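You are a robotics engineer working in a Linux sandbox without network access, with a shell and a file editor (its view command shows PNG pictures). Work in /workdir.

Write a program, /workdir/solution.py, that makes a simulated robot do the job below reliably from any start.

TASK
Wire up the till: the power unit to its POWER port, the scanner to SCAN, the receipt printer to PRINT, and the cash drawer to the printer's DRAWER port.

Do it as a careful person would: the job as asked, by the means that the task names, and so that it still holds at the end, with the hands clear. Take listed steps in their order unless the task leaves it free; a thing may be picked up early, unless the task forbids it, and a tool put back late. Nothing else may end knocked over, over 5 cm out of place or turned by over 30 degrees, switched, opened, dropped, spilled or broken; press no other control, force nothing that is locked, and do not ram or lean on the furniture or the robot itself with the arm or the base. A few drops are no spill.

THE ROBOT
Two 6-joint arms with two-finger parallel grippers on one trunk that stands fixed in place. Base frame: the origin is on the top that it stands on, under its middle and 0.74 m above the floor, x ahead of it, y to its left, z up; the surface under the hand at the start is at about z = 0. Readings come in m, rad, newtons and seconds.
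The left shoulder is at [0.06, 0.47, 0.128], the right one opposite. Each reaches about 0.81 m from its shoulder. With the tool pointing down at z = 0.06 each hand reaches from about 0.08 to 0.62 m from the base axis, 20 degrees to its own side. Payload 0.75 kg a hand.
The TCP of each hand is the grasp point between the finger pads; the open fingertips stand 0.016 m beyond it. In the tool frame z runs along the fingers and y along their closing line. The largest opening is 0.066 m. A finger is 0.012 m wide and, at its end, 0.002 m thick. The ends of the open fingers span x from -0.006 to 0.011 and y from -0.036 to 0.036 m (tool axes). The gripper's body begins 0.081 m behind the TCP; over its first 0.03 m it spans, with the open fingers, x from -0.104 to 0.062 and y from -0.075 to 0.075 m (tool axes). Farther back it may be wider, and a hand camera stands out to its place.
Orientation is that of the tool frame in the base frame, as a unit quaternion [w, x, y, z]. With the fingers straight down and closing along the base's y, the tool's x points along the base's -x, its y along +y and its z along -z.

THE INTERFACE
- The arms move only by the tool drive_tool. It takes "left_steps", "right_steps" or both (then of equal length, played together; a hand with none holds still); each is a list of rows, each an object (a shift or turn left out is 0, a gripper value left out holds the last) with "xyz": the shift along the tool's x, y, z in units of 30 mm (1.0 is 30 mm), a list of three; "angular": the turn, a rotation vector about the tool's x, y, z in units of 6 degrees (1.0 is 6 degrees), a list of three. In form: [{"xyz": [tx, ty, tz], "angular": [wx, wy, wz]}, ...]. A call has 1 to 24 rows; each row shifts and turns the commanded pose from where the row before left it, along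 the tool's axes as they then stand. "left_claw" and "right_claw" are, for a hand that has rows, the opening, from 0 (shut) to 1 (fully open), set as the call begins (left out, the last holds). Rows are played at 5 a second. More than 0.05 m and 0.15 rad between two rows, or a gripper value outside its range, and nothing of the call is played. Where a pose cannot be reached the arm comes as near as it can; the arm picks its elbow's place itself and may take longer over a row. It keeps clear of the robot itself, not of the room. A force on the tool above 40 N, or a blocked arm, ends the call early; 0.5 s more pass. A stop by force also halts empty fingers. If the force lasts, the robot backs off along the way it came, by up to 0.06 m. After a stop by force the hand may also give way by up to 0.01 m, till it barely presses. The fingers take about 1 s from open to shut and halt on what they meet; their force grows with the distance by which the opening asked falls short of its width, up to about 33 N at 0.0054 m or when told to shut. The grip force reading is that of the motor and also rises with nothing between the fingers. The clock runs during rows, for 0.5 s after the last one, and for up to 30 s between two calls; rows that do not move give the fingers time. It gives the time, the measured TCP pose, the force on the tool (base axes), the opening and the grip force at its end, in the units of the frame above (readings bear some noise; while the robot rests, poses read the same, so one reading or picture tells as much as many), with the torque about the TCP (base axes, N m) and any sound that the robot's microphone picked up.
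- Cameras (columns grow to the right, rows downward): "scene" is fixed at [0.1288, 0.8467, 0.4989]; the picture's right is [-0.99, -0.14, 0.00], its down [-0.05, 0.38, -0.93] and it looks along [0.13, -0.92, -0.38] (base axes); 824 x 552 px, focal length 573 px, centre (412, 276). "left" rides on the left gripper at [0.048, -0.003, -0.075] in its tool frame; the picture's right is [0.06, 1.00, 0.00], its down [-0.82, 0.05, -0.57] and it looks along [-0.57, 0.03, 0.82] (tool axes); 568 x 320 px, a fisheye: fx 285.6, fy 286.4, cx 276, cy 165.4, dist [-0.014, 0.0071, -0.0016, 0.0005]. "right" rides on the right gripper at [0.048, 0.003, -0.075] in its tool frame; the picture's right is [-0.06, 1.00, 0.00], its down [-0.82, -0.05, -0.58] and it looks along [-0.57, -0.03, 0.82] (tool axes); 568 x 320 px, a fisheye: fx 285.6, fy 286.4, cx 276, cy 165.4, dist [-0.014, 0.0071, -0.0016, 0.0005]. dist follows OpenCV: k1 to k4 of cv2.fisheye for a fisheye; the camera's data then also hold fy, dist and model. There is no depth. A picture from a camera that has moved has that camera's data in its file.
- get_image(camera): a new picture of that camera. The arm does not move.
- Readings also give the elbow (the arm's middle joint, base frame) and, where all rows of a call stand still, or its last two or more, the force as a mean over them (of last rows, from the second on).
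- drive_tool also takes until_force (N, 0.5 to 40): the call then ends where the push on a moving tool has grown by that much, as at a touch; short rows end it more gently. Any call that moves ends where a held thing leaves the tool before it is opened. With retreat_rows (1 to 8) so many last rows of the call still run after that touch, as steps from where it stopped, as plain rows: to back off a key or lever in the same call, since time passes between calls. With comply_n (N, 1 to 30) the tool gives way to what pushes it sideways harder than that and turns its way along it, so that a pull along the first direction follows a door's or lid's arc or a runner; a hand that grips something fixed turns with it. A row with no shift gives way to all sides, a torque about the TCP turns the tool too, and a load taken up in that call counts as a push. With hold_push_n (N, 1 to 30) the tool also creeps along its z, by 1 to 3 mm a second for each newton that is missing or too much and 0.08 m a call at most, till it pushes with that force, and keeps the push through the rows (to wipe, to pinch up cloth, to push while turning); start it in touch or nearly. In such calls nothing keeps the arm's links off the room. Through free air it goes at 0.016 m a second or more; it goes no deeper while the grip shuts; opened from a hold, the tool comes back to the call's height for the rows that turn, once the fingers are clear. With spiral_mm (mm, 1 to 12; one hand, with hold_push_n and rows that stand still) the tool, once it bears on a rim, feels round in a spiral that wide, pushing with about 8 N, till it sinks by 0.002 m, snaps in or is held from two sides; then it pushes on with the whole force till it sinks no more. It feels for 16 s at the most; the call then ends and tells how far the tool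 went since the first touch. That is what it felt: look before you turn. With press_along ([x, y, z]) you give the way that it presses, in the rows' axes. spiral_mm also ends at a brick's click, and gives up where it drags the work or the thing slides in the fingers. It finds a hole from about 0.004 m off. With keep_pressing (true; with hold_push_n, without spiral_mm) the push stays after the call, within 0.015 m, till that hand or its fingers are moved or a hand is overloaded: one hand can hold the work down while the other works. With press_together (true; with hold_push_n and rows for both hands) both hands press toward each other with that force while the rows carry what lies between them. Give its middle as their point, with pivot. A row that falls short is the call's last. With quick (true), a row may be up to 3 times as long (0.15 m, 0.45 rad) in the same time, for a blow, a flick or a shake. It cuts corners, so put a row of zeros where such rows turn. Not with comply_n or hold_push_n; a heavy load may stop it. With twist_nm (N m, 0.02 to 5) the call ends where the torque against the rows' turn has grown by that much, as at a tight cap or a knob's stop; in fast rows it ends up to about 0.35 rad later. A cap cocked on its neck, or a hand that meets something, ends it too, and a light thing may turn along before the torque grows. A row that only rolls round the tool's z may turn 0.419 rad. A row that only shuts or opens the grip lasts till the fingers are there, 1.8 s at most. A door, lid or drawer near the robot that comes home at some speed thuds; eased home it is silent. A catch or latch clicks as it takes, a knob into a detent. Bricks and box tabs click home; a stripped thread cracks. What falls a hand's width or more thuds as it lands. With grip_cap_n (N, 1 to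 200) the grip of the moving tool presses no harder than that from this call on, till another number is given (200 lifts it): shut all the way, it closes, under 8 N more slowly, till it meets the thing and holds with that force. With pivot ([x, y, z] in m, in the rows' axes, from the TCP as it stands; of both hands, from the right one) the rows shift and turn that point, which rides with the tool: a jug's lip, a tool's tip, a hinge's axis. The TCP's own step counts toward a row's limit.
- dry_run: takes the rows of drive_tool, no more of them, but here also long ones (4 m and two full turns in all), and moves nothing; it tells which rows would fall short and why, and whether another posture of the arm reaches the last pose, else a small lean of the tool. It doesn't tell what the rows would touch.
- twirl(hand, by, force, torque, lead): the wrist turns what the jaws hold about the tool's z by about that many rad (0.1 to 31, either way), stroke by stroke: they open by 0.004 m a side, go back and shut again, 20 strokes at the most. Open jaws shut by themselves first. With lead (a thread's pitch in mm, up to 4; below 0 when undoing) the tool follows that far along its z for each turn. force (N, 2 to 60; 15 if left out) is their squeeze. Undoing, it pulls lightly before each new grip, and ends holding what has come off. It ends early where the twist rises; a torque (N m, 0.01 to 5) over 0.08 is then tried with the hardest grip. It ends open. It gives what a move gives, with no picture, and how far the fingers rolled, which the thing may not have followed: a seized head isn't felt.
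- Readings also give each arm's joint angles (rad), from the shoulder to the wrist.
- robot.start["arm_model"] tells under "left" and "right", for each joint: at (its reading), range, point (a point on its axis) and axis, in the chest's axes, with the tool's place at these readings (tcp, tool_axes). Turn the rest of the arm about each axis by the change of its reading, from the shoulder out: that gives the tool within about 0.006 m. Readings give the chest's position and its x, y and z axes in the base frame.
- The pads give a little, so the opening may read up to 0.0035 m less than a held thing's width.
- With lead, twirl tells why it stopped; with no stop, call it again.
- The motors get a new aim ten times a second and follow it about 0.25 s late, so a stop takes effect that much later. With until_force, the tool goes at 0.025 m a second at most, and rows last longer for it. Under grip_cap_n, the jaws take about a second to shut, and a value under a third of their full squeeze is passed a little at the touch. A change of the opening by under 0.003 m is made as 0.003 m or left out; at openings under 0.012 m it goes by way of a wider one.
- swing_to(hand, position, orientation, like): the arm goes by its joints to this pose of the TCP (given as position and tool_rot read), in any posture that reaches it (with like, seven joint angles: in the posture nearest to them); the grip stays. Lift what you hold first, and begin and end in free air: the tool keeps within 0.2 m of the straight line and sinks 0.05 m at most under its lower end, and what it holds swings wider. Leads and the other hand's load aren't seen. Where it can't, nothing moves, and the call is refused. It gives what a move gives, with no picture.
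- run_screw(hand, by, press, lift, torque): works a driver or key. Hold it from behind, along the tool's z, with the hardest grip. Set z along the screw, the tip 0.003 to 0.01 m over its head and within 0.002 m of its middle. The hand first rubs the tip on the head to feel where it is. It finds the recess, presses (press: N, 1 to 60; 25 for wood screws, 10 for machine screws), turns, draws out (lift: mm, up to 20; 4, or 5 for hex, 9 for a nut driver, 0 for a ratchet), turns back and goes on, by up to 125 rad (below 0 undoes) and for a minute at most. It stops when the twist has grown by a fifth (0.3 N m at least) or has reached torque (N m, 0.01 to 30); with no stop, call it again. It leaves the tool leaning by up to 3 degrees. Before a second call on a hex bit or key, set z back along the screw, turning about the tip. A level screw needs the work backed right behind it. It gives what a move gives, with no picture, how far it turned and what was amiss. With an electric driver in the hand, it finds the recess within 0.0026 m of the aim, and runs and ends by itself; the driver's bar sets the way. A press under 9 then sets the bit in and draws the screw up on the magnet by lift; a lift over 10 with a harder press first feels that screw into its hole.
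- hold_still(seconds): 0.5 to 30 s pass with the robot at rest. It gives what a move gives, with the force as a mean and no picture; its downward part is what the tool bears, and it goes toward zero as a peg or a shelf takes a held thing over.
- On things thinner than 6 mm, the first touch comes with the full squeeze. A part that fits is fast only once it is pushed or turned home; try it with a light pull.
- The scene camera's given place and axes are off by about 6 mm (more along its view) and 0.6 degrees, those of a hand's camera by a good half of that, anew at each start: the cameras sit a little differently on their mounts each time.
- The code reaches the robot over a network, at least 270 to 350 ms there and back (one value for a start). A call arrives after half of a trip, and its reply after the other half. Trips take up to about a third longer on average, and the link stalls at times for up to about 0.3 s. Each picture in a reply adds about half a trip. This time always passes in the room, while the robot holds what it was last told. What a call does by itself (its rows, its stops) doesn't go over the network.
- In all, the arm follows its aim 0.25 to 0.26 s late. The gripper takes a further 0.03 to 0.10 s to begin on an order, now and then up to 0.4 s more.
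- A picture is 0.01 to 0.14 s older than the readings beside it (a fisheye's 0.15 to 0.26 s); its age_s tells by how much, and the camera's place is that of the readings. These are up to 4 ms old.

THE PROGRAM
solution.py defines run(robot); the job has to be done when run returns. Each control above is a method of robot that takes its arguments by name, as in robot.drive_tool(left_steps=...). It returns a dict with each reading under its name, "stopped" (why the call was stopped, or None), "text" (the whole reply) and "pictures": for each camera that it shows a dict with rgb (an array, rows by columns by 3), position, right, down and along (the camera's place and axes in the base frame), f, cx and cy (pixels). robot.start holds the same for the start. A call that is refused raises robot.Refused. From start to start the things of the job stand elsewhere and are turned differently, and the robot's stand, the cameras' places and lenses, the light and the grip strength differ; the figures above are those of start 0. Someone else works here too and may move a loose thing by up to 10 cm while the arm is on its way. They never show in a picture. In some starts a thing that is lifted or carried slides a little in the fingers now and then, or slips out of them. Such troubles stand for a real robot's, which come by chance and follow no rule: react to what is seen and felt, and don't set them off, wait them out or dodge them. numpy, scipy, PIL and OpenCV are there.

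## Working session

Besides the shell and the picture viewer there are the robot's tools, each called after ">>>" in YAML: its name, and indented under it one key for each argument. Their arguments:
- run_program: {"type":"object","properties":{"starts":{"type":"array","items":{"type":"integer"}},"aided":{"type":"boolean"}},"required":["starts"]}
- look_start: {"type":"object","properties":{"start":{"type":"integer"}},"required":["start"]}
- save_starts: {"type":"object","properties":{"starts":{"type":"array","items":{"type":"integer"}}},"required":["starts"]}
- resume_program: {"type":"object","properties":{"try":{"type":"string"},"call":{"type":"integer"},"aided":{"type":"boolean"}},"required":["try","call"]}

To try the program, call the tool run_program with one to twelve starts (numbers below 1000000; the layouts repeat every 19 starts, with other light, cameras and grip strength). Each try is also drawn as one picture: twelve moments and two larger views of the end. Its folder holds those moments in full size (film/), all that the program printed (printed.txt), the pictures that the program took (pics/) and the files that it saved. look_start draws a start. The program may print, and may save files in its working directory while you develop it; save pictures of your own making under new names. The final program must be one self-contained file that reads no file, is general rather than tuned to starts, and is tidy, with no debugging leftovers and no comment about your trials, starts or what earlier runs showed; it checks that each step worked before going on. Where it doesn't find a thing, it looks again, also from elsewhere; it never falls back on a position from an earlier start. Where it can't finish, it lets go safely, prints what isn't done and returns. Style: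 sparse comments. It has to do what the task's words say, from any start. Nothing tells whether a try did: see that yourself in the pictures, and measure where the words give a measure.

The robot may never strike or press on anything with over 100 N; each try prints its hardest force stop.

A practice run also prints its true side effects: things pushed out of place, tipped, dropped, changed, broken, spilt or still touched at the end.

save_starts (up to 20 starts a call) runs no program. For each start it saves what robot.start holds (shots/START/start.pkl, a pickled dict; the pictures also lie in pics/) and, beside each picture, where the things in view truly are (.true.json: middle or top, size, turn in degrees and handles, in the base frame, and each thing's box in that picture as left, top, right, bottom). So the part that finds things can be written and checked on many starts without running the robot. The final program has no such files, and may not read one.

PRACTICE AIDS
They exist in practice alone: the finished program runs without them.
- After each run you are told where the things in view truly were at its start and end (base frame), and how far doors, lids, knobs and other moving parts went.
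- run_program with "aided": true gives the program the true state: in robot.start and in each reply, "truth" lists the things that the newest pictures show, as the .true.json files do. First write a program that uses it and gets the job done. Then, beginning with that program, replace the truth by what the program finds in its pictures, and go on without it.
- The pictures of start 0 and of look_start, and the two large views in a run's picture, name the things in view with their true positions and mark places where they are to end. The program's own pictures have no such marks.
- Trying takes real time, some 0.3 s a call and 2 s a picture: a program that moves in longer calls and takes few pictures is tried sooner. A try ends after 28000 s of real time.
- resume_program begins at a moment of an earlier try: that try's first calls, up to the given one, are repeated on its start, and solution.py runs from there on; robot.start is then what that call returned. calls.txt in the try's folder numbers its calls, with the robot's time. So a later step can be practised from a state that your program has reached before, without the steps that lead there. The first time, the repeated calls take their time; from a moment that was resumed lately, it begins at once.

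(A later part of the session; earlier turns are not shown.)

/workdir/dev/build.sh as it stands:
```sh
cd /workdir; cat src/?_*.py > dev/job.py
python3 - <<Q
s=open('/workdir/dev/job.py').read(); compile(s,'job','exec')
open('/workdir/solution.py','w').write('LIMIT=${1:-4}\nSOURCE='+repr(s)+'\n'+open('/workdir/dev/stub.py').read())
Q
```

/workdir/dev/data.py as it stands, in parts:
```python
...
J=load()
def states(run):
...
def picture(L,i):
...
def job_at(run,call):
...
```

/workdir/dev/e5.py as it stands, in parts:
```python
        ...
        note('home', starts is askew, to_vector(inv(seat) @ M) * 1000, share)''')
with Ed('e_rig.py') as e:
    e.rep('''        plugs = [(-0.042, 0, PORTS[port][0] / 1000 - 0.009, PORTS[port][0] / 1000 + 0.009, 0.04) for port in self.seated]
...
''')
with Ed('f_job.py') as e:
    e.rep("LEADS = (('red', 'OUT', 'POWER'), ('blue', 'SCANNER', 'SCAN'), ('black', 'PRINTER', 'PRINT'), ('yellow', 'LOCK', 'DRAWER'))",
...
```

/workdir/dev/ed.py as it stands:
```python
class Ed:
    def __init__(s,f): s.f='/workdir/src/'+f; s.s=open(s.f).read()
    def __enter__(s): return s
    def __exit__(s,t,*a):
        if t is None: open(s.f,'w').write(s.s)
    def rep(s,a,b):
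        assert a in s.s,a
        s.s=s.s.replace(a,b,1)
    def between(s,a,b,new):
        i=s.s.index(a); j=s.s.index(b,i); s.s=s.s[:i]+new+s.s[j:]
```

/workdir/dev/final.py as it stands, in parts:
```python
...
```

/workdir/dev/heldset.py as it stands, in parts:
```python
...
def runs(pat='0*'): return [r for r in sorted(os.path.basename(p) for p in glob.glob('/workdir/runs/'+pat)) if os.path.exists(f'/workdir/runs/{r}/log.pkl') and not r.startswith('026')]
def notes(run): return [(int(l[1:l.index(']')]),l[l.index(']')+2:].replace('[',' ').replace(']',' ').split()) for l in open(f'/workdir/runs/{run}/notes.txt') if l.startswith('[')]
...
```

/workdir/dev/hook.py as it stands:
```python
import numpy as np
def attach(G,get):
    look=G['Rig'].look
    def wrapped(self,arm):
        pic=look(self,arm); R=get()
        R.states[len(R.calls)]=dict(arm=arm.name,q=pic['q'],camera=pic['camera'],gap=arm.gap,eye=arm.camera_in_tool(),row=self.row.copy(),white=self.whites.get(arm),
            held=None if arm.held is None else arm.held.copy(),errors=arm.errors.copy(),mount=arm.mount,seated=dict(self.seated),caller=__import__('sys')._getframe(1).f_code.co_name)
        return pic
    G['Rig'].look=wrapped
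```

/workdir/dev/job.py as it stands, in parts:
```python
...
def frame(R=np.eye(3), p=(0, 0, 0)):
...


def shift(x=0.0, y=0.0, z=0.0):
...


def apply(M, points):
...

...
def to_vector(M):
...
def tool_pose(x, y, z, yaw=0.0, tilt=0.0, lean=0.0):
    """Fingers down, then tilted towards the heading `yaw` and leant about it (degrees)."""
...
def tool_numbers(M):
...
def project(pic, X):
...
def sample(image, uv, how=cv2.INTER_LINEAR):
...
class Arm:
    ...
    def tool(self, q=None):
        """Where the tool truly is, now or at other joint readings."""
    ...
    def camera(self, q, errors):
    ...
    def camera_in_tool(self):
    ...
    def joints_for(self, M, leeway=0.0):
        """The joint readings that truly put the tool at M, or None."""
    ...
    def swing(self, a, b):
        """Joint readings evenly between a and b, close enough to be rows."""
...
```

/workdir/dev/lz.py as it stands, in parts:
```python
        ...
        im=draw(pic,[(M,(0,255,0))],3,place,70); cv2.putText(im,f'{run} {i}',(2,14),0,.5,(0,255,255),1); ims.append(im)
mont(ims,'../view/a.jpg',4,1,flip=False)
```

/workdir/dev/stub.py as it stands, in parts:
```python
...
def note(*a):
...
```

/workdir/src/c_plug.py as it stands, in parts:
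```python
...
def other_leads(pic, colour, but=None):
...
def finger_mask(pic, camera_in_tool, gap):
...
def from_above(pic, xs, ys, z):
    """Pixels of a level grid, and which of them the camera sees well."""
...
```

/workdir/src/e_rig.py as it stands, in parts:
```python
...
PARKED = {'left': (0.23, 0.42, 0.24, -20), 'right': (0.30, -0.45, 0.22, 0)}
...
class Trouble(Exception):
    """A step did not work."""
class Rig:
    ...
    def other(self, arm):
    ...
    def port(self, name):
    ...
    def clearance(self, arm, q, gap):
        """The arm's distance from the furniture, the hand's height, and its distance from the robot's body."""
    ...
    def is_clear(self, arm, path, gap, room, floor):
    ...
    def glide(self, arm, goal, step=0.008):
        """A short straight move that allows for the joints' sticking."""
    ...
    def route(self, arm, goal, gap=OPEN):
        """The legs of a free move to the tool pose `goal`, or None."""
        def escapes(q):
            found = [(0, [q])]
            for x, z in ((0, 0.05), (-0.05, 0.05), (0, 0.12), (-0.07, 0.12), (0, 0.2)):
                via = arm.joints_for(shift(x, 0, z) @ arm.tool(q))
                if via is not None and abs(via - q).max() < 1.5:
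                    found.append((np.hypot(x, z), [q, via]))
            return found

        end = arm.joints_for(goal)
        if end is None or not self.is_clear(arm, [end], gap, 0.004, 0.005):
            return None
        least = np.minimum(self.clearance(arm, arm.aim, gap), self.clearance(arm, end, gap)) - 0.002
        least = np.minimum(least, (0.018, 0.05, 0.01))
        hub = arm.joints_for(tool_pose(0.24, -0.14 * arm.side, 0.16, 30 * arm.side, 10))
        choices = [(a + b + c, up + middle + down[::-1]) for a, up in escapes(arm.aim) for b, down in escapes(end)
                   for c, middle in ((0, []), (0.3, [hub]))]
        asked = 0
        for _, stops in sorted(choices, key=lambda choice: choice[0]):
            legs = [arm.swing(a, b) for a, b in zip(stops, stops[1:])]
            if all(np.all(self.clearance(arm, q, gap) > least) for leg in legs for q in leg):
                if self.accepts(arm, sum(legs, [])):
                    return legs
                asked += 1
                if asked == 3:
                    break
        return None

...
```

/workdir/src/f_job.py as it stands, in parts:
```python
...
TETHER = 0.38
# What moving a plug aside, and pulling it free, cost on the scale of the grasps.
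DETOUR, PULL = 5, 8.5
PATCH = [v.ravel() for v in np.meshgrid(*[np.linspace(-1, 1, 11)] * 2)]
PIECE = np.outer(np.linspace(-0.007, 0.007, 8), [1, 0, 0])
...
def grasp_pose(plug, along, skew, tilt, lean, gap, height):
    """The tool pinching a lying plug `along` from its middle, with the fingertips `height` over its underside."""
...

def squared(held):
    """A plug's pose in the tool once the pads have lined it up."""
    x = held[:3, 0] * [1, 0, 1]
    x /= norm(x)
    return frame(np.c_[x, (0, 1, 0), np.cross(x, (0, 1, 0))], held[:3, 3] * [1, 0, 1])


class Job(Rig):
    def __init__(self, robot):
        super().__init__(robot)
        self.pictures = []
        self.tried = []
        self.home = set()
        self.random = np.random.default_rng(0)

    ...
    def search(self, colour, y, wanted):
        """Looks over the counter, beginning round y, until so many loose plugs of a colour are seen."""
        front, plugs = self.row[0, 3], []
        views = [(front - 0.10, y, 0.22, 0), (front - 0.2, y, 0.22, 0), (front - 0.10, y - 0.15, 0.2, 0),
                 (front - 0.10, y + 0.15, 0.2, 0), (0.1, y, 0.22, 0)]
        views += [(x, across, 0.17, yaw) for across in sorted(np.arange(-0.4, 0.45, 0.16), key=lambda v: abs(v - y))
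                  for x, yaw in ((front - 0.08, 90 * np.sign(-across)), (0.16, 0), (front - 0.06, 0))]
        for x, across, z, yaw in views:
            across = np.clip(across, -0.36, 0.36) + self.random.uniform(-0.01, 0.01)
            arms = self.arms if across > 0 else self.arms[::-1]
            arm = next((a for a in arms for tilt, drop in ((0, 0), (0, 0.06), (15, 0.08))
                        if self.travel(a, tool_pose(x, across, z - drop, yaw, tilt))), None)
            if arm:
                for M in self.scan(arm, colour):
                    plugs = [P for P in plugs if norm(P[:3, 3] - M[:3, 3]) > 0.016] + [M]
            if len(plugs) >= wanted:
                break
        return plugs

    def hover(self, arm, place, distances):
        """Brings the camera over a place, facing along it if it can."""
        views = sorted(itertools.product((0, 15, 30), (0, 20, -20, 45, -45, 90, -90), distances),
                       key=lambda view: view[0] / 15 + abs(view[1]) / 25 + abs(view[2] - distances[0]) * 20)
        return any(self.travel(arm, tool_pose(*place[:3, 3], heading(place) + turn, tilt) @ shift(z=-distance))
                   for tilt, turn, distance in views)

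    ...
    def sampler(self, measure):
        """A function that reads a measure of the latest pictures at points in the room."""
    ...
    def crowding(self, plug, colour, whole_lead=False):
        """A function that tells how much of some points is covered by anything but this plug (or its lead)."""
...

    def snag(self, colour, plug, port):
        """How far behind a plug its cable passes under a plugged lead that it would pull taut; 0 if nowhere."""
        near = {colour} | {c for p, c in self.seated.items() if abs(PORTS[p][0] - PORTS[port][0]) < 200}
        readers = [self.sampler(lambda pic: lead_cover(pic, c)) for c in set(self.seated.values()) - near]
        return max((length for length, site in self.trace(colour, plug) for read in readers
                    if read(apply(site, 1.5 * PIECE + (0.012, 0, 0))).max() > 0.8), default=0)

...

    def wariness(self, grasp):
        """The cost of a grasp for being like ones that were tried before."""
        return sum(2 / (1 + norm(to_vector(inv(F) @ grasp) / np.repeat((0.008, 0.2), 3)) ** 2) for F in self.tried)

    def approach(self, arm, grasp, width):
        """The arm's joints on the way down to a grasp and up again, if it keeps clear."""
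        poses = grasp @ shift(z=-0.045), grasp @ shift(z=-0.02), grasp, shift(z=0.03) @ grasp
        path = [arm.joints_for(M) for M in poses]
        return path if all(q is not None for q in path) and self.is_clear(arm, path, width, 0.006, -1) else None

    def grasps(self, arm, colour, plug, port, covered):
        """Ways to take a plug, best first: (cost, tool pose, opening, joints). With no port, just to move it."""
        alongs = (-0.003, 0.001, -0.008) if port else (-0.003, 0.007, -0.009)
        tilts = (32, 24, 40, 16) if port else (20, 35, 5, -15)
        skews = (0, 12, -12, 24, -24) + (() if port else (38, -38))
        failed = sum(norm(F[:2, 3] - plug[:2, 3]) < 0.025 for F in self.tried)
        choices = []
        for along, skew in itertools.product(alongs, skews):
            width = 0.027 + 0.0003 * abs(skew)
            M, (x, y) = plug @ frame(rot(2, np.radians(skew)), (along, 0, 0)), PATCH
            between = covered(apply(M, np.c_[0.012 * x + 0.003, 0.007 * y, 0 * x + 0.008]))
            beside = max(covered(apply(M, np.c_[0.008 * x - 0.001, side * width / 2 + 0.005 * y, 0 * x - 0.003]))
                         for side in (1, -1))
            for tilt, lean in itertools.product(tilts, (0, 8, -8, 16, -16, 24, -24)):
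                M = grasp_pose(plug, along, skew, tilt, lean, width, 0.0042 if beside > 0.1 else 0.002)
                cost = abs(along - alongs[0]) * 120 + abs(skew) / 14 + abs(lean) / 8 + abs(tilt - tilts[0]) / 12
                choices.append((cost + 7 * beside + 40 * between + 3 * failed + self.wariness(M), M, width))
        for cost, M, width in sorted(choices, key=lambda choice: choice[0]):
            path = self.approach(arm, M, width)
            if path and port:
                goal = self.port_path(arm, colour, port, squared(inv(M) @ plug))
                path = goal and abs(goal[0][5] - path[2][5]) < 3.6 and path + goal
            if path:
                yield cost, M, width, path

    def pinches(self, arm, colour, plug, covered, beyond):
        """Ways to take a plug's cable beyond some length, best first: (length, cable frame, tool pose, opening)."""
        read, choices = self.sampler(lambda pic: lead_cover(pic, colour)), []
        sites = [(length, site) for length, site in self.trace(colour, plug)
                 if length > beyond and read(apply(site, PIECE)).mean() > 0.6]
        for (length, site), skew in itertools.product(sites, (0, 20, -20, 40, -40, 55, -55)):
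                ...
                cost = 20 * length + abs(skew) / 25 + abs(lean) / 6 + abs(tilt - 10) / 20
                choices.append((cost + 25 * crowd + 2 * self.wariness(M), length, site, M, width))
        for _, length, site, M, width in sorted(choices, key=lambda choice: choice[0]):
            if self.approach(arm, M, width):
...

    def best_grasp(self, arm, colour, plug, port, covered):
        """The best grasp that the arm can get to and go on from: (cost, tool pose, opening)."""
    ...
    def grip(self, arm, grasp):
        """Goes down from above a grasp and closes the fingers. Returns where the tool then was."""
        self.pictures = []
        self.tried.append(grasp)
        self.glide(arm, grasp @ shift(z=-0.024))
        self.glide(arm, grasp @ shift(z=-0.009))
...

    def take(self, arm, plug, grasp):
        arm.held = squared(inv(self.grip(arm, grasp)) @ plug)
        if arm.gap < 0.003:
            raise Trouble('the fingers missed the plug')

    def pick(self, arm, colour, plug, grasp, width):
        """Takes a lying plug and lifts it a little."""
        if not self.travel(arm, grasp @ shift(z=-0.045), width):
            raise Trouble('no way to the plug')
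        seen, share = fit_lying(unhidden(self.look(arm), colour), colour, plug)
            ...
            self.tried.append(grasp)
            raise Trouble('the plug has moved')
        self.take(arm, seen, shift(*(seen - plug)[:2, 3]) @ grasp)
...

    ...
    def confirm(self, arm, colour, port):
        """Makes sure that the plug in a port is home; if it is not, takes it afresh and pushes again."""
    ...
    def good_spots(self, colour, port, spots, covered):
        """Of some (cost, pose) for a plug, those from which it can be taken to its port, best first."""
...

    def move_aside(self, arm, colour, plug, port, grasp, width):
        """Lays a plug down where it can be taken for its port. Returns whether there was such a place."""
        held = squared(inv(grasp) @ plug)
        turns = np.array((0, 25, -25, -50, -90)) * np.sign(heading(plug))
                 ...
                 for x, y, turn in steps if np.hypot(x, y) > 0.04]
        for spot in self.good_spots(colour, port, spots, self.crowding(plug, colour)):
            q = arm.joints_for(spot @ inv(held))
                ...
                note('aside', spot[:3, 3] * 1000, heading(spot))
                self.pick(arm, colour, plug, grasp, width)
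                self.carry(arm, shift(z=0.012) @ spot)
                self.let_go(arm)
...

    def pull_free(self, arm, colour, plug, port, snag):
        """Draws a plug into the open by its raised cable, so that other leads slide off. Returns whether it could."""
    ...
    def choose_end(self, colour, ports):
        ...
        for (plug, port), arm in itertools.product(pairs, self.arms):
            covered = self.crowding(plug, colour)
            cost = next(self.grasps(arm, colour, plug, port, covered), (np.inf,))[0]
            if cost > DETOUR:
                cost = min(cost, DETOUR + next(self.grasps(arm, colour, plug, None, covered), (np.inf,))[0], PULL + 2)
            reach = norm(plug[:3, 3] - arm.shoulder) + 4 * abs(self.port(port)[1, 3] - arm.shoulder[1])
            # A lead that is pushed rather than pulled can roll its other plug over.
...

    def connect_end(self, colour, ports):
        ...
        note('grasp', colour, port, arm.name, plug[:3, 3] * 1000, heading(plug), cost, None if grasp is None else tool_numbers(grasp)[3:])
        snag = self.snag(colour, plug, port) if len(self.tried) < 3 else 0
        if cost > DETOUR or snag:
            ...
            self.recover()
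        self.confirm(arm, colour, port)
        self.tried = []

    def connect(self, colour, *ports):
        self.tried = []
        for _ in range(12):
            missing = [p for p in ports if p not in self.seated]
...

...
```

View /workdir/view/a.jpg

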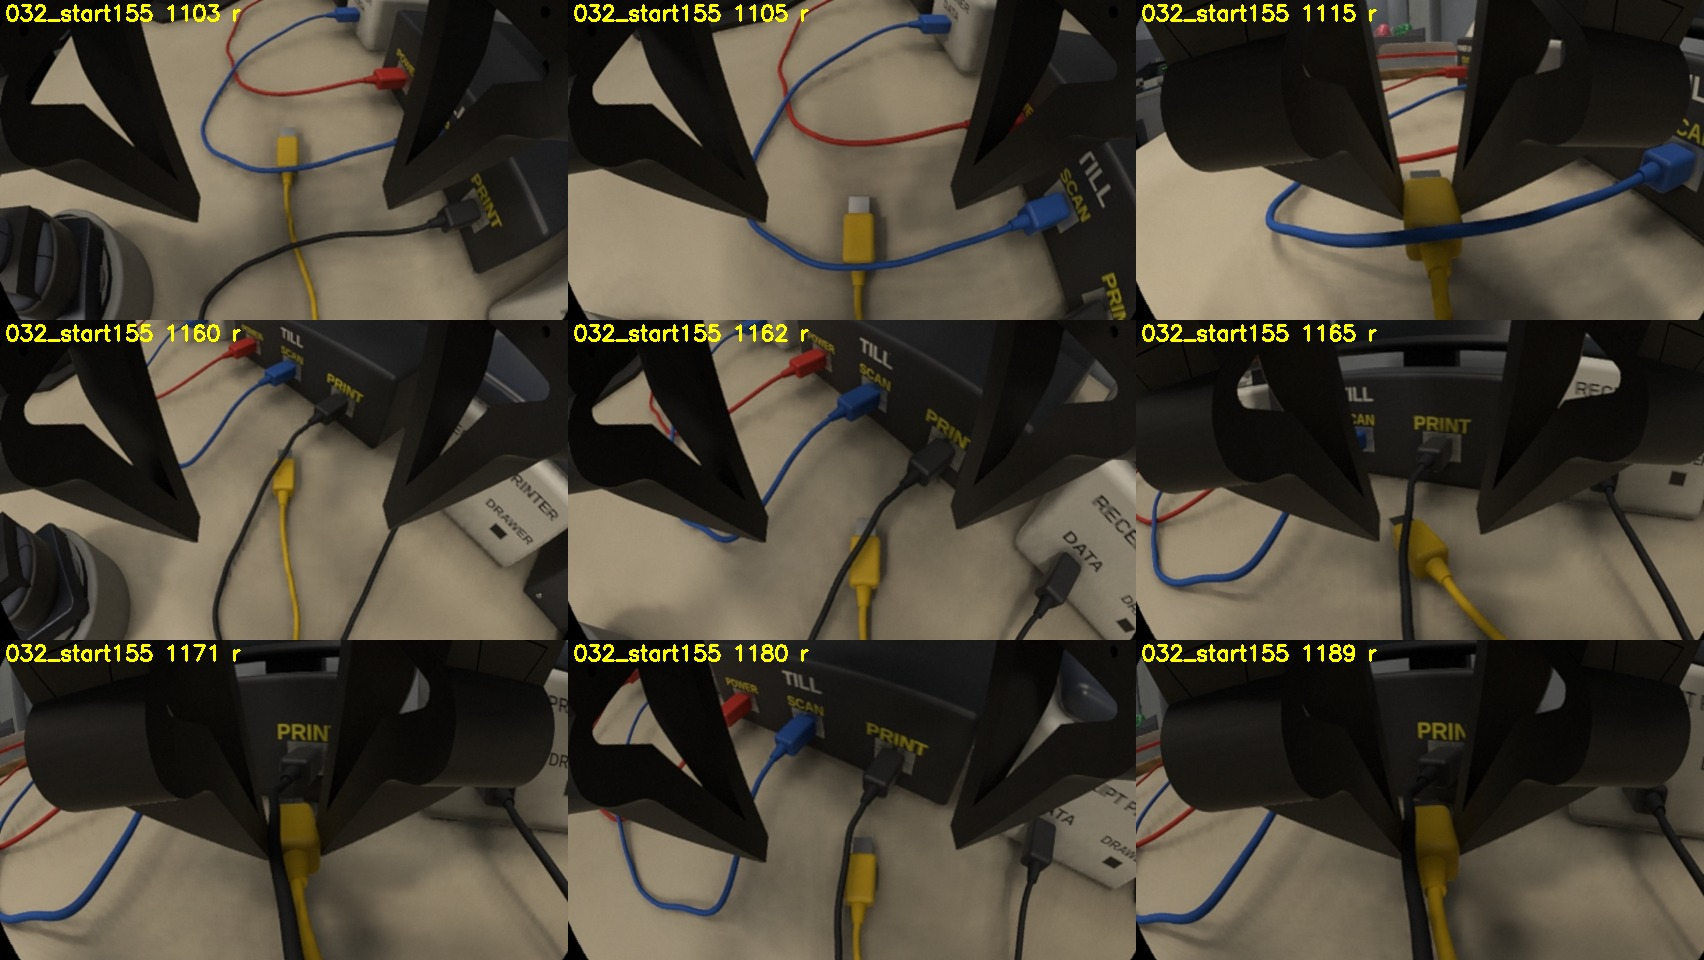

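```bash
cd /workdir/dev; cat > gs.py <<'E'
import glob,re,collections,numpy as np
st=collections.defaultdict(collections.Counter); pulls=collections.Counter()
for f in sorted(glob.glob('/workdir/runs/0[23]*/notes.txt')):
    if int(f.split('/')[3][:3])<28: continue
    N=[l.replace('[',' ').replace(']',' ').split() for l in open(f) if l.startswith('[')]
    for k,n in enumerate(N):
        if n[1]!='grasp': continue
        seq=[]
        for m in N[k+1:]:
            if m[1] in('options','grasp'): break
            seq.append(m)
        kinds=[m[1] for m in seq]
        tr=' '.join(next((m[2:8] for m in seq if m[1]=='TROUBLE'),['ok']))
        if 'pull' in kinds: pulls[tr]+=1; continue
        if 'aside' in kinds: pulls['aside '+tr]+=1; continue
        if n[-1]=='None': continue
        head,cost,yaw,tilt,lean=map(float,n[-5:]); skew=abs((yaw-head+180)%360-180)
        st['lean',abs(round(lean))][tr]+=1; st['skew',round(skew/12)*12][tr]+=1; st['cost',min(int(cost//1.5)*1.5,9)][tr]+=1
for k in sorted(st): c=st[k]; print(k,sum(c.values()),'ok',c['ok'],{t[:28]:v for t,v in c.items() if t!='ok'})
print(pulls)
E
python3 gs.py
```

```text
('cost', 0.0) 258 ok 244 {'the fingers do not hold the': 7, 'no plug is home in PRINT': 1, 'the plug has moved': 3, 'stopped in row 16 (right han': 1, 'no loose yellow plug was fou': 1, 'no loose black plug was foun': 1}
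('cost', 1.5) 77 ok 62 {'the plug cannot be put in': 2, 'stopped in row 2 (left hand)': 1, 'the fingers do not hold the': 10, 'a pose was out of reach': 1, 'the fingers did not get down': 1}
('cost', 3.0) 56 ok 32 {'the fingers do not hold the': 20, 'the plug has moved': 3, 'no plug is home in SCAN': 1}
('cost', 4.5) 31 ok 21 {'the fingers do not hold the': 6, 'stopped in row 4 (left hand)': 1, 'a pose was out of reach': 1, 'the plug did not find the': 1, 'the plug has moved': 1}
('cost', 6.0) 23 ok 8 {'the fingers do not hold the': 9, 'no plug is home in SCANNER': 1, 'the plug has moved': 1, 'no plug is home in PRINTER': 1, 'the fingers did not get down': 3}
('cost', 7.5) 7 ok 0 {'the fingers do not hold the': 4, 'the plug has moved': 2, 'stopped in row 1 (right hand': 1}
('lean', 0) 367 ok 309 {'the fingers do not hold the': 34, 'no plug is home in PRINT': 1, 'the plug cannot be put in': 2, 'no plug is home in SCANNER': 1, 'the plug has moved': 10, 'stopped in row 2 (left hand)': 1, 'stopped in row 16 (right han': 1, 'no plug is home in SCAN': 1, 'the fingers did not get down': 3, 'stopped in row 4 (left hand)': 1, 'a pose was out of reach': 1, 'the plug did not find the': 1, 'no loose black plug was foun': 1}
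('lean', 8) 51 ok 41 {'the fingers do not hold the': 7, 'a pose was out of reach': 1, 'no loose yellow plug was fou': 1, 'the fingers did not get down': 1}
('lean', 16) 30 ok 16 {'the fingers do not hold the': 13, 'no plug is home in PRINTER': 1}
('lean', 24) 4 ok 1 {'the fingers do not hold the': 2, 'stopped in row 1 (right hand': 1}
('skew', 0) 373 ok 315 {'the fingers do not hold the': 39, 'no plug is home in PRINT': 1, 'the plug cannot be put in': 2, 'no plug is home in SCANNER': 1, 'the plug has moved': 6, 'stopped in row 2 (left hand)': 1, 'stopped in row 16 (right han': 1, 'no plug is home in SCAN': 1, 'the fingers did not get down': 2, 'a pose was out of reach': 1, 'no loose yellow plug was fou': 1, 'no loose black plug was foun': 1, 'stopped in row 1 (right hand': 1}
('skew', 12) 57 ok 44 {'the fingers do not hold the': 8, 'the plug has moved': 4, 'a pose was out of reach': 1}
('skew', 24) 22 ok 8 {'the fingers do not hold the': 9, 'no plug is home in PRINTER': 1, 'the fingers did not get down': 2, 'stopped in row 4 (left hand)': 1, 'the plug did not find the': 1}
Counter({'ok': 37, 'stopped in row 13 (right hand):': 1, 'the fingers did not get down': 1})
```

```bash
cd /workdir/dev; cat > gs2.py <<'E'
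from data import *
from heldset import runs,notes
import collections
rows=[]
for run in runs('03[12]*')+runs('029*'):
    L=states(run); N=notes(run)
    for k,(i,n) in enumerate(N):
        if n[0]!='grasp' or n[-1]=='None': continue
        seq=[]
        for _,m in N[k+1:]:
            if m[0] in('options','grasp'): break
            seq.append(m)
        h=next((m for m in seq if m[0]=='hold'),None)
        if h is None: continue
        bad=any(m[0]=='TROUBLE' and m[2]=='fingers' for m in seq)
        j=max(c for c,s in L['states'].items() if c<=i and s['caller']=='scan')
        pic,s=picture(L,j); col=n[1]; M=J.frame(J.rot(2,np.radians(float(n[7]))),np.array(n[4:7],float)/1000)
        o=J.other_leads(pic,col)
        def rd(p): return J.sample(o,J.project(pic,J.apply(J.inv(pic['camera'])@M,p))[None])[0]
        xs=np.arange(-0.034,0.0131,0.001); v=rd(np.c_[xs,0*xs,0*xs+.005])
        if v.max()>.8 or bad: print(run,i,col,n[2],'cost',n[8],'BAD' if bad else 'ok ','foreign',h[2],'gap',h[3],'cross',(xs[v>.8]*1000).round().astype(int)[[0,-1]] if v.max()>.8 else '', 'dx %.0f'%(1000*(s['row'][0,3]-M[0,3])))
E
python3 gs2.py
```

```text
031_start101 375 yellow DRAWER cost 5.269 ok  foreign 0.0006879 gap 0.0157 cross [-34 -32] dx 131
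031_start104 220 black PRINTER cost 1.68 BAD foreign 0.08081 gap 0.0158 cross  dx 60
031_start104 242 black PRINT cost 4.961 BAD foreign 0.3302 gap 0.0161 cross [-17 -12] dx 132
031_start104 262 black PRINT cost 4.079 BAD foreign 0.2551 gap 0.0158 cross [-24 -20] dx 132
031_start107 297 yellow LOCK cost 4.362 BAD foreign 0 gap 0.0175 cross  dx 29
031_start107 317 yellow LOCK cost 6.789 BAD foreign 0 gap 0.0175 cross  dx 25
031_start110 188 black PRINTER cost 1.945 BAD foreign 0.001031 gap 0.0162 cross  dx 61
031_start136 132 blue SCANNER cost 3.025 BAD foreign 0 gap 0.0168 cross  dx 133
031_start136 158 blue SCANNER cost 6.574 BAD foreign 0 gap 0.0165 cross  dx 142
031_start136 545 black PRINT cost 0.2062 BAD foreign 0.1659 gap 0.016 cross [-24 -20] dx 169
031_start94 76 red POWER cost 3.423 BAD foreign 0 gap 0.0165 cross  dx 50
031_start96 324 yellow DRAWER cost 1.274 BAD foreign 0.001779 gap 0.0205 cross  dx 61
031_start96 436 yellow DRAWER cost 8.182 BAD foreign 0 gap 0.0195 cross  dx 48
031_start97 187 black PRINTER cost 2.471 BAD foreign 0.2054 gap 0.0163 cross  dx 48
031_start97 221 black PRINTER cost 7.356 BAD foreign 0.03798 gap 0.0166 cross  dx 47
031_start97 276 black PRINTER cost 2.484 BAD foreign 0.08643 gap 0.0159 cross  dx 42
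031_start97 295 black PRINTER cost 6.132 BAD foreign 0.09839 gap 0.0159 cross  dx 40
031_start97 333 black PRINTER cost 3.278 BAD foreign 0.125 gap 0.0159 cross  dx 71
031_start97 351 black PRINTER cost 7.612 BAD foreign 0.1489 gap 0.0159 cross  dx 70
031_start97 370 black PRINTER cost 8.347 BAD foreign 0.1131 gap 0.0159 cross  dx 66
031_start97 478 yellow DRAWER cost 5.776 ok  foreign 0 gap 0.0159 cross [4 7] dx 114
032_start108 37 red OUT cost 2.523 BAD foreign 0 gap 0.0163 cross  dx 31
032_start108 259 black PRINT cost 2.648 BAD foreign 0 gap 0.016 cross  dx 189
032_start108 352 yellow DRAWER cost 0.603 BAD foreign 0 gap 0.016 cross  dx 137
032_start109 318 yellow DRAWER cost 0.4611 ok  foreign 0 gap 0.0159 cross [-29 -27] dx 131
032_start111 74 red POWER cost 5.766 BAD foreign 0 gap 0.0165 cross  dx 28
032_start111 112 red POWER cost 1.71 BAD foreign 0.06296 gap 0.0159 cross  dx 80
032_start118 113 blue SCANNER cost 2.832 ok  foreign 0 gap 0.0158 cross [-34 -33] dx 149
032_start118 195 black PRINTER cost 2 BAD foreign 0 gap 0.0162 cross  dx 304
032_start120 331 yellow DRAWER cost 3.472 BAD foreign 0.2135 gap 0.0158 cross [-16 -13] dx 137
032_start120 349 yellow DRAWER cost 5.435 BAD foreign 0.2723 gap 0.0164 cross [-17 -15] dx 135
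032_start121 322 yellow DRAWER cost 4.278 BAD foreign 0.262 gap 0.0156 cross [-22 -19] dx 98
032_start155 49 red OUT cost 3.839 BAD foreign 0 gap 0.0162 cross  dx 28
032_start155 157 blue SCANNER cost 3.073 BAD foreign 0 gap 0.0163 cross  dx 133
032_start155 182 blue SCANNER cost 6.735 BAD foreign 0 gap 0.0168 cross  dx 137
032_start155 1105 yellow DRAWER cost 1.367 BAD foreign 0.2961 gap 0.0158 cross [-18 -16] dx 120
032_start155 1124 yellow DRAWER cost 4.862 BAD foreign 0.2886 gap 0.0158 cross [-19 -16] dx 122
032_start155 1162 yellow DRAWER cost 4.425 BAD foreign 0.1744 gap 0.0158 cross [12 13] dx 81
032_start155 1180 yellow DRAWER cost 6.348 BAD foreign 0.1244 gap 0.0158 cross  dx 74
029_start117 288 black PRINTER cost 3.6 BAD foreign 0.0003431 gap 0.0168 cross  dx 266
029_start85 123 blue SCANNER cost 4.525 BAD foreign 0.001466 gap 0.0163 cross  dx 172
029_start85 262 black PRINT cost 3.049 BAD foreign 0.08805 gap 0.0164 cross  dx 149
029_start88 282 yellow LOCK cost 2.67 BAD foreign 0 gap 0.0165 cross  dx 30
029_start89 36 red OUT cost 3.357 BAD foreign 0 gap 0.0165 cross  dx 32
029_start90 102 blue SCANNER cost 2.926 ok  foreign 0 gap 0.016 cross [-31 -27] dx 127
029_start90 337 yellow DRAWER cost 0.2107 BAD foreign 0.0876 gap 0.016 cross [-28 -26] dx 132
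029_start90 353 yellow DRAWER cost 4.646 ok  foreign 0 gap 0.016 cross [-33 -31] dx 134
029_start91 282 yellow DRAWER cost 4.254 BAD foreign 0.4178 gap 0.0159 cross [-21 -14] dx 128
029_start92 69 red POWER cost 2.916 BAD foreign 0 gap 0.0164 cross  dx 29
029_start99 107 blue SCANNER cost 3.554 ok  foreign 0.0002137 gap 0.0158 cross [-34 -32] dx 147
```

```bash
cd /workdir/dev; cat > t5.py <<'E'
from data import *
import itertools
np.set_printoptions(precision=3,suppress=True)
job,L=job_at('032_start155',759); arm=job.right
print(J.tool_numbers(arm.tool()),arm.q,job.clearance(arm,arm.q,J.OPEN))
plug=J.frame(J.rot(2,np.radians(-107)),(0.01,-0.319,0.007))
for d in (0.09,0.12):
  for turn in (0,20,45):
    g=J.tool_pose(*plug[:3,3],-107+turn,0)@J.shift(z=-d); q=arm.joints_for(g)
    print(d,turn,q,None if q is None else job.clearance(arm,q,J.OPEN),job.route(arm,g) is not None)
hub=arm.joints_for(J.tool_pose(0.24, -0.14 * arm.side, 0.16, 30 * arm.side, 10)); print(hub,job.clearance(arm,hub,J.OPEN))
print(np.array([job.clearance(arm,q,J.OPEN) for q in arm.swing(arm.q,hub)]).min(0))
q=arm.joints_for(J.tool_pose(*plug[:3,3],-107,0)@J.shift(z=-.09))
print(np.array([job.clearance(arm,v,J.OPEN) for v in arm.swing(hub,q)]).min(0))
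print(np.array([job.clearance(arm,v,J.OPEN) for v in arm.swing(arm.q,q)]).min(0))
print(job.route(arm,J.tool_pose(*J.PARKED['right'])) is not None)
E
python3 t5.py; sed -n '664,722p' ../runs/032_start155/calls.txt | awk '{printf "%s ", substr($4,1,3)}'
```

```text
[ 0.201 -0.363  0.091 89.123 14.655 -0.526] [ 0.411 -0.604  2.598  0.186  1.064 -1.25 ] [0.004 0.074 0.013]
0.09 0 [ 1.91  -0.584  2.543 -0.08   1.195 -2.488] [-0.064  0.081  0.016] False
0.09 20 [ 1.91  -0.584  2.543 -0.08   1.195 -2.837] [-0.064  0.081  0.004] False
0.09 45 None None False
0.12 0 [ 1.91  -0.626  2.461 -0.08   1.319 -2.488] [-0.074  0.111  0.028] False
0.12 20 [ 1.91  -0.626  2.461 -0.08   1.319 -2.837] [-0.074  0.111  0.027] False
0.12 45 None None False
[ 1.143 -0.002  1.817 -0.186  1.196  0.67 ] [0.043 0.143 0.236]
[-0.     0.085  0.043]
[-0.064  0.081  0.016]
[-0.065  0.072  0.006]
True
dri dri dri dri dri dri get dri get dri get dri get dri dri dri get dri dri dri get dri get dri get dri get dri get dri get dri get dri dri get dri get dri get dri dri dri get dri get dri get dry dri get dry dri get dry dri get dri dri 
```

```bash
cd /workdir/dev; cat > t6.py <<'E'
from data import *
import itertools
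np.set_printoptions(precision=3,suppress=True)
job,L=job_at('032_start155',759)
pic0,_=picture(L,759)
X,Y=np.meshgrid(np.arange(-0.04,0.37,0.02),np.arange(-0.52,0.53,0.02),indexing='ij')
def cover(arm,M):
    q=arm.joints_for(M)
    if q is None or not job.is_clear(arm,[q],J.OPEN,0.004,0.005): return None
    pic=dict(pic0,camera=arm.camera(q,arm.errors)); pic['free']=cv2.erode(1-J.finger_mask(pic,arm.camera_in_tool(),J.OPEN),np.ones((31,31),'u1'),borderValue=0)
    uv,seen=J.from_above(pic,X[:,0],Y[0],J.LYING); return seen
for front in (0.281,0.381):
    job.row[0,3]=front; print('front',front)
    ims=[]
    for y in (-0.1,0.2):
      row=[]
      views=[(front - 0.10, y, 0.22, 0), (front - 0.2, y, 0.22, 0), (front - 0.10, y - 0.15, 0.2, 0),(front - 0.10, y + 0.15, 0.2, 0), (0.1, y, 0.22, 0),(0.1,0.17*np.sign(y),0.2,90*np.sign(y)),(0.14,0.2*np.sign(y),0.2,120*np.sign(y)),(0.2,0.2*np.sign(y),0.2,90*np.sign(y))]
      for x,a,z,yaw in views:
        arms=job.arms if a>0 else job.arms[::-1]; c=None
        for arm in arms:
            for tilt,drop in ((0,0),(0,.06),(15,.08)):
                if c is None:
                    c=cover(arm,J.tool_pose(x,a,z-drop,yaw,tilt)); nm=f'{arm.name[0]} {x:.2f} {a:.2f} {z-drop:.2f} {yaw:.0f} {tilt}'
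        im=np.zeros(X.shape+(3,),'u1')+60
        if c is not None: im[c]=200
        im[X>front]//=2; im[np.hypot(X-.06,abs(Y)-.47)<.09]=(0,0,160); im[np.hypot(X,Y)<.05]=(0,0,160)
        im=cv2.resize(im[::-1,::-1],None,fx=4,fy=4,interpolation=cv2.INTER_NEAREST); cv2.putText(im,nm if c is not None else 'none',(2,12),0,.42,(0,255,255),1); row.append(np.pad(im,((2,2),(2,2),(0,0))))
      ims.append(np.hstack(row))
    cv2.imwrite(f'/tmp/c{front}.png',np.vstack(ims))
cv2.imwrite('../view/a.jpg',np.vstack([cv2.imread(f'/tmp/c{f}.png') for f in (0.281,0.381)]))
E
python3 t6.py
```

```text
front 0.281
front 0.381
```

View /workdir/view/a.jpg

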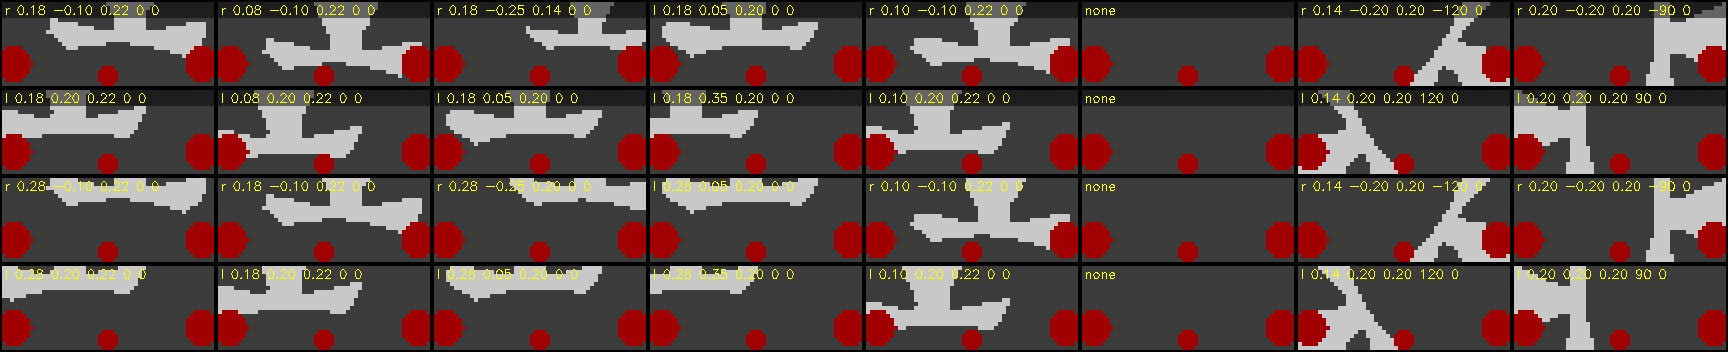

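```bash
cd /workdir/dev; cat > e6.py <<'E'
from ed import Ed
with Ed('e_rig.py') as e:
    e.rep('''        choices = [(a + b + c, up + middle + down[::-1]) for a, up in escapes(arm.aim) for b, down in escapes(end)
                   for c, middle in ((0, []), (0.3, [hub]))]
''','''        parked = arm.joints_for(tool_pose(*PARKED[arm.name]))
        middles = (0, []), (0.3, [hub]), (0.5, [parked]), (0.7, [parked, hub]), (0.7, [hub, parked])
        choices = [(a + b + c, up + middle + down[::-1])
                   for (a, up), (b, down), (c, middle) in itertools.product(escapes(arm.aim), escapes(end), middles)]
''')
with Ed('f_job.py') as e:
    e.rep('''# What moving a plug aside, and pulling it free, cost on the scale of the grasps.
DETOUR, PULL = 5, 8.5
''','''# A plug whose best grasp costs more than this is first pulled free by its cable.
AWKWARD = 5.5
''')
    e.rep('''        self.tried = []
        self.home = set()''','''        self.tried, self.pinched = [], []
        self.home = set()''')
    e.rep('''                 (front - 0.10, y + 0.15, 0.2, 0), (0.1, y, 0.22, 0)]
''','''                 (front - 0.10, y + 0.15, 0.2, 0), (0.1, y, 0.22, 0)]
        views += [(x, 0.2 * side, 0.2, yaw * side) for side in (np.sign(y), -np.sign(y))
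                  for x, yaw in ((0.14, 120), (0.2, 90))]
''')
    e.rep("views = sorted(itertools.product((0, 15, 30), (0, 20,","views = sorted(itertools.product((0, 15, 30, 45), (0, 20,")
    e.between("    def snag(self","        near = {colour}",'''    def snag(self, colour, plug, port):
        """How far behind a plug a lead lies across it, or a plugged one that it would pull taut; 0 if none does."""
        spine = apply(plug, np.linspace((-0.026, 0, 0.005), (0.012, 0, 0.005), 39))
        crossed = self.sampler(lambda pic: other_leads(pic, colour))(spine).max() > 0.8
''')
    e.rep("(0.012, 0, 0))).max() > 0.8), default=0)","(0.012, 0, 0))).max() > 0.8), default=0.03 * crossed)")
    e.between("    def wariness(self","    def approach",'')
    e.rep('''def squared(held):''','''def wariness(grasp, tried):
    """The cost of a grasp for being like ones that were tried before."""
    return sum(2 / (1 + norm(to_vector(inv(F) @ grasp) / np.repeat((0.008, 0.2), 3)) ** 2) for F in tried)


def squared(held):''')
    e.between("            for tilt, lean in itertools.product(tilts, (0, 8","        for cost, M, width in sorted(choices",'''            for tilt, lean in itertools.product(tilts, (0, 8, -8, 16, -16)):
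                M = grasp_pose(plug, along, skew, tilt, lean, width, 0.0042 if beside > 0.1 else 0.002)
                cost = abs(along - alongs[0]) * 120 + abs(tilt - tilts[0]) / 12 + 7 * beside + 40 * between
                cost += abs(skew / 12) ** 1.6 + abs(lean / 8) ** 1.6 + 3 * failed + wariness(M, self.tried)
                choices.append((cost, M, width))
''')
    e.rep("2 * self.wariness(M), length","2 * wariness(M, self.pinched), length")
    e.rep('''        self.pictures = []
        self.tried.append(grasp)
        self.glide(arm, grasp @ shift(z=-0.024))''','''        self.pictures = []
        self.glide(arm, grasp @ shift(z=-0.024))''')
    e.rep('''        """Takes a lying plug and lifts it a little."""
''','''        """Takes a lying plug and lifts it a little."""
        self.tried.append(grasp)
''')
    e.rep('''            self.tried.append(grasp)
            raise Trouble('the plug has moved')''','''            raise Trouble('the plug has moved')''')
    e.rep('''                    self.grip(arm, grasp)
                    for stop in stops:''','''                    self.pinched.append(grasp)
                    self.grip(arm, grasp)
                    for stop in stops:''')
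    e.between("            covered = self.crowding(plug, colour)\n            cost = next(","            reach = norm(plug",'''            grasps = self.grasps(arm, colour, plug, port, self.crowding(plug, colour))
            cost = min(next(grasps, (np.inf,))[0], AWKWARD + 3)
''')
    e.between("        snag = self.snag(colour, plug, port)","        self.pick(arm, colour, plug, grasp, width)\n        self.check_hold",'''        snag = self.snag(colour, plug, port) if len(self.pinched) < 3 else 0
        note('snag', snag)
        if snag or cost > AWKWARD + 1.5 * len(self.pinched):
            if any(self.pull_free(a, colour, plug, port, snag) for a in (arm, self.other(arm))):
                return
        if grasp is None:
            if self.move_aside(arm, colour, plug, port):
                return
            self.tried.append(plug)
            raise Trouble('the plug cannot be taken')
''')
    e.rep('''    def move_aside(self, arm, colour, plug, port, grasp, width):
        """Lays a plug down where it can be taken for its port. Returns whether there was such a place."""
''','''    def move_aside(self, arm, colour, plug, port):
        """Lays a plug down where it can be taken for its port. Returns whether it could."""
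        covered = self.crowding(plug, colour)
        _, grasp, width = self.best_grasp(arm, colour, plug, None, covered)
        if grasp is None:
            return False
''')
    e.rep("for spot in self.good_spots(colour, port, spots, self.crowding(plug, colour)):","for spot in self.good_spots(colour, port, spots, covered):")
    e.rep('''        self.confirm(arm, colour, port)
        self.tried = []
''','''        self.confirm(arm, colour, port)
        self.tried, self.pinched = [], []
''')
    e.rep('''    def connect(self, colour, *ports):
        self.tried = []
''','''    def connect(self, colour, *ports):
        self.tried, self.pinched = [], []
''')
E
PYTHONPATH=. python3 e6.py; grep -n "DETOUR\|PULL\|self.tried\|self.pinched" ../src/f_job.py; sed -n '/def crowding/,/def trace/p;/def choose_end/,/def connect(/p' ../src/f_job.py
```

```text
44:        self.tried, self.pinched = [], []
103:        self.tried.append(plug)
204:        failed = sum(norm(F[:2, 3] - plug[:2, 3]) < 0.025 for F in self.tried)
215:                cost += abs(skew / 12) ** 1.6 + abs(lean / 8) ** 1.6 + 3 * failed + wariness(M, self.tried)
237:                choices.append((cost + 25 * crowd + 2 * wariness(M, self.pinched), length, site, M, width))
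279:        self.tried.append(grasp)
303:        pic, planned, tries = self.look(arm), arm.held, len(self.tried)
526:                    self.pinched.append(grasp)
574:        snag = self.snag(colour, plug, port) if len(self.pinched) < 3 else 0
576:        if snag or cost > AWKWARD + 1.5 * len(self.pinched):
582:            self.tried.append(plug)
595:        self.tried, self.pinched = [], []
598:        self.tried, self.pinched = [], []
    def crowding(self, plug, colour, whole_lead=False):
        """A function that tells how much of some points is covered by anything but this plug (or its lead)."""
        def others(pic):
            own = silhouette(pic, plug, 1.15 * BOX, BOX * (1, 0.5, 0.6) - (0.028, 0, 0.001)) | whole_lead
            nose = silhouette(pic, plug, BOX * (0.6, 1, 0.9) + (0.023, 0, 0))
            ignored = {'black': nose, colour: own | nose}
            return np.max([lead_cover(pic, c) * (1 - ignored.get(c, 0)) for c in TIP], 0)

        read, neighbours = self.sampler(others), []
        for c, M in [(c, M) for pic in self.pictures[-4:] for c in TIP for M in pic['plugs'][c]]:
            if c != colour or norm(M[:3, 3] - plug[:3, 3]) > 0.016:
                neighbours = [P for P in neighbours if norm(P[:3, 3] - M[:3, 3]) > 0.014] + [M]

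        def covered(points):
            values = read(points)
            for M in neighbours:
                x, y, _ = apply(inv(M), points).T
                values[(abs(x - 0.004) < 0.026) & (abs(y) < 0.009)] = 3
            return values.mean()

        return covered

    def trace(self, colour, plug):
    def choose_end(self, colour, ports):
        """Finds the loose ends of a lead and picks the easiest: (arm, plug, port)."""
        ports = sorted(ports, key=lambda p: -PORTS[p][0])
        middle = np.mean([self.port(p)[1, 3] for p in ports])
        plugs = sorted(self.search(colour, middle, len(ports)), key=lambda M: -M[1, 3])
        if not plugs:
            raise Trouble(f'no loose {colour} plug was found')
        if len(plugs) >= len(ports) == 2:
            pairs = [(plugs[0], ports[0]), (plugs[-1], ports[1])]
        else:
            pairs = [(M, ports[0 if heading(M) > 0 else -1]) for M in plugs]
        options = []
        for (plug, port), arm in itertools.product(pairs, self.arms):
            grasps = self.grasps(arm, colour, plug, port, self.crowding(plug, colour))
            cost = min(next(grasps, (np.inf,))[0], AWKWARD + 3)
            reach = norm(plug[:3, 3] - arm.shoulder) + 4 * abs(self.port(port)[1, 3] - arm.shoulder[1])
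            # A lead that is pushed rather than pulled can roll its other plug over.
            pushed = max(norm((M - plug)[:2, 3]) - norm((M - self.port(port))[:2, 3]) for M, _ in pairs)
            options.append((cost + 2 * reach + 25 * max(pushed, 0), arm, plug, port))
        note('options', [(round(c, 1), a.name[0], M[:2, 3].round(3).tolist(), round(heading(M)), p) for c, a, M, p in options])
        return min(options, key=lambda option: option[0])[1:]

    def connect_end(self, colour, ports):
        """One attempt at one loose end of a lead; a plug that lies awkwardly is only moved into the open."""
        arm, plug, port = self.choose_end(colour, ports)
        plug = self.inspect(arm, colour, plug)
        covered = self.crowding(plug, colour)
        cost, grasp, width = self.best_grasp(arm, colour, plug, port, covered)
        note('grasp', colour, port, arm.name, plug[:3, 3] * 1000, heading(plug), cost, None if grasp is None else tool_numbers(grasp)[3:])
        snag = self.snag(colour, plug, port) if len(self.pinched) < 3 else 0
        note('snag', snag)
        if snag or cost > AWKWARD + 1.5 * len(self.pinched):
            if any(self.pull_free(a, colour, plug, port, snag) for a in (arm, self.other(arm))):
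                return
        if grasp is None:
            if self.move_aside(arm, colour, plug, port):
                return
            self.tried.append(plug)
            raise Trouble('the plug cannot be taken')
        self.pick(arm, colour, plug, grasp, width)
        self.check_hold(arm, colour)
        if self.port_path(arm, colour, port, arm.held, 0.002) is None:
            raise Trouble('the plug cannot be put in the way it is held')
        self.carry(arm, self.seat(port, colour, -0.022))
        try:
            self.insert(arm, colour, port)
        except Trouble as trouble:
            note('TROUBLE', trouble)
            self.recover()
        self.confirm(arm, colour, port)
        self.tried, self.pinched = [], []

    def connect(self, colour, *ports):
```

```bash
cd /workdir/dev; cat > e7.py <<'E'
from ed import Ed
with Ed('f_job.py') as e:
    e.rep('''            options.append((cost + 2 * reach + 25 * max(pushed, 0), arm, plug, port))
''','''            variety = self.random.uniform(0, 1.5 * max(len(self.tried) - 1, 0))
            options.append((cost + 2 * reach + 25 * max(pushed, 0) + variety, arm, plug, port))
''')
    e.rep('''        covered = self.crowding(plug, colour)
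        cost, grasp, width = self.best_grasp(arm, colour, plug, port, covered)
''','''        cost, grasp, width = self.best_grasp(arm, colour, plug, port, self.crowding(plug, colour))
''')
    e.rep("        note('snag', snag)\n","")
    e.rep("        if snag or cost > AWKWARD + 1.5 * len(self.pinched):\n","        if snag or cost > AWKWARD + 1.5 * len(self.pinched):\n            note('snag', snag)\n")
E
PYTHONPATH=. python3 e7.py; python3 final.py /tmp/f.py; sh build.sh 25; rm -rf ../runs/024_* ../runs/026_* ../runs/027_*; df -h /workdir | tail -1
```

```text
1564 lines; longest 120
/dev/vda        252G  4.7G   77G   6% /
```

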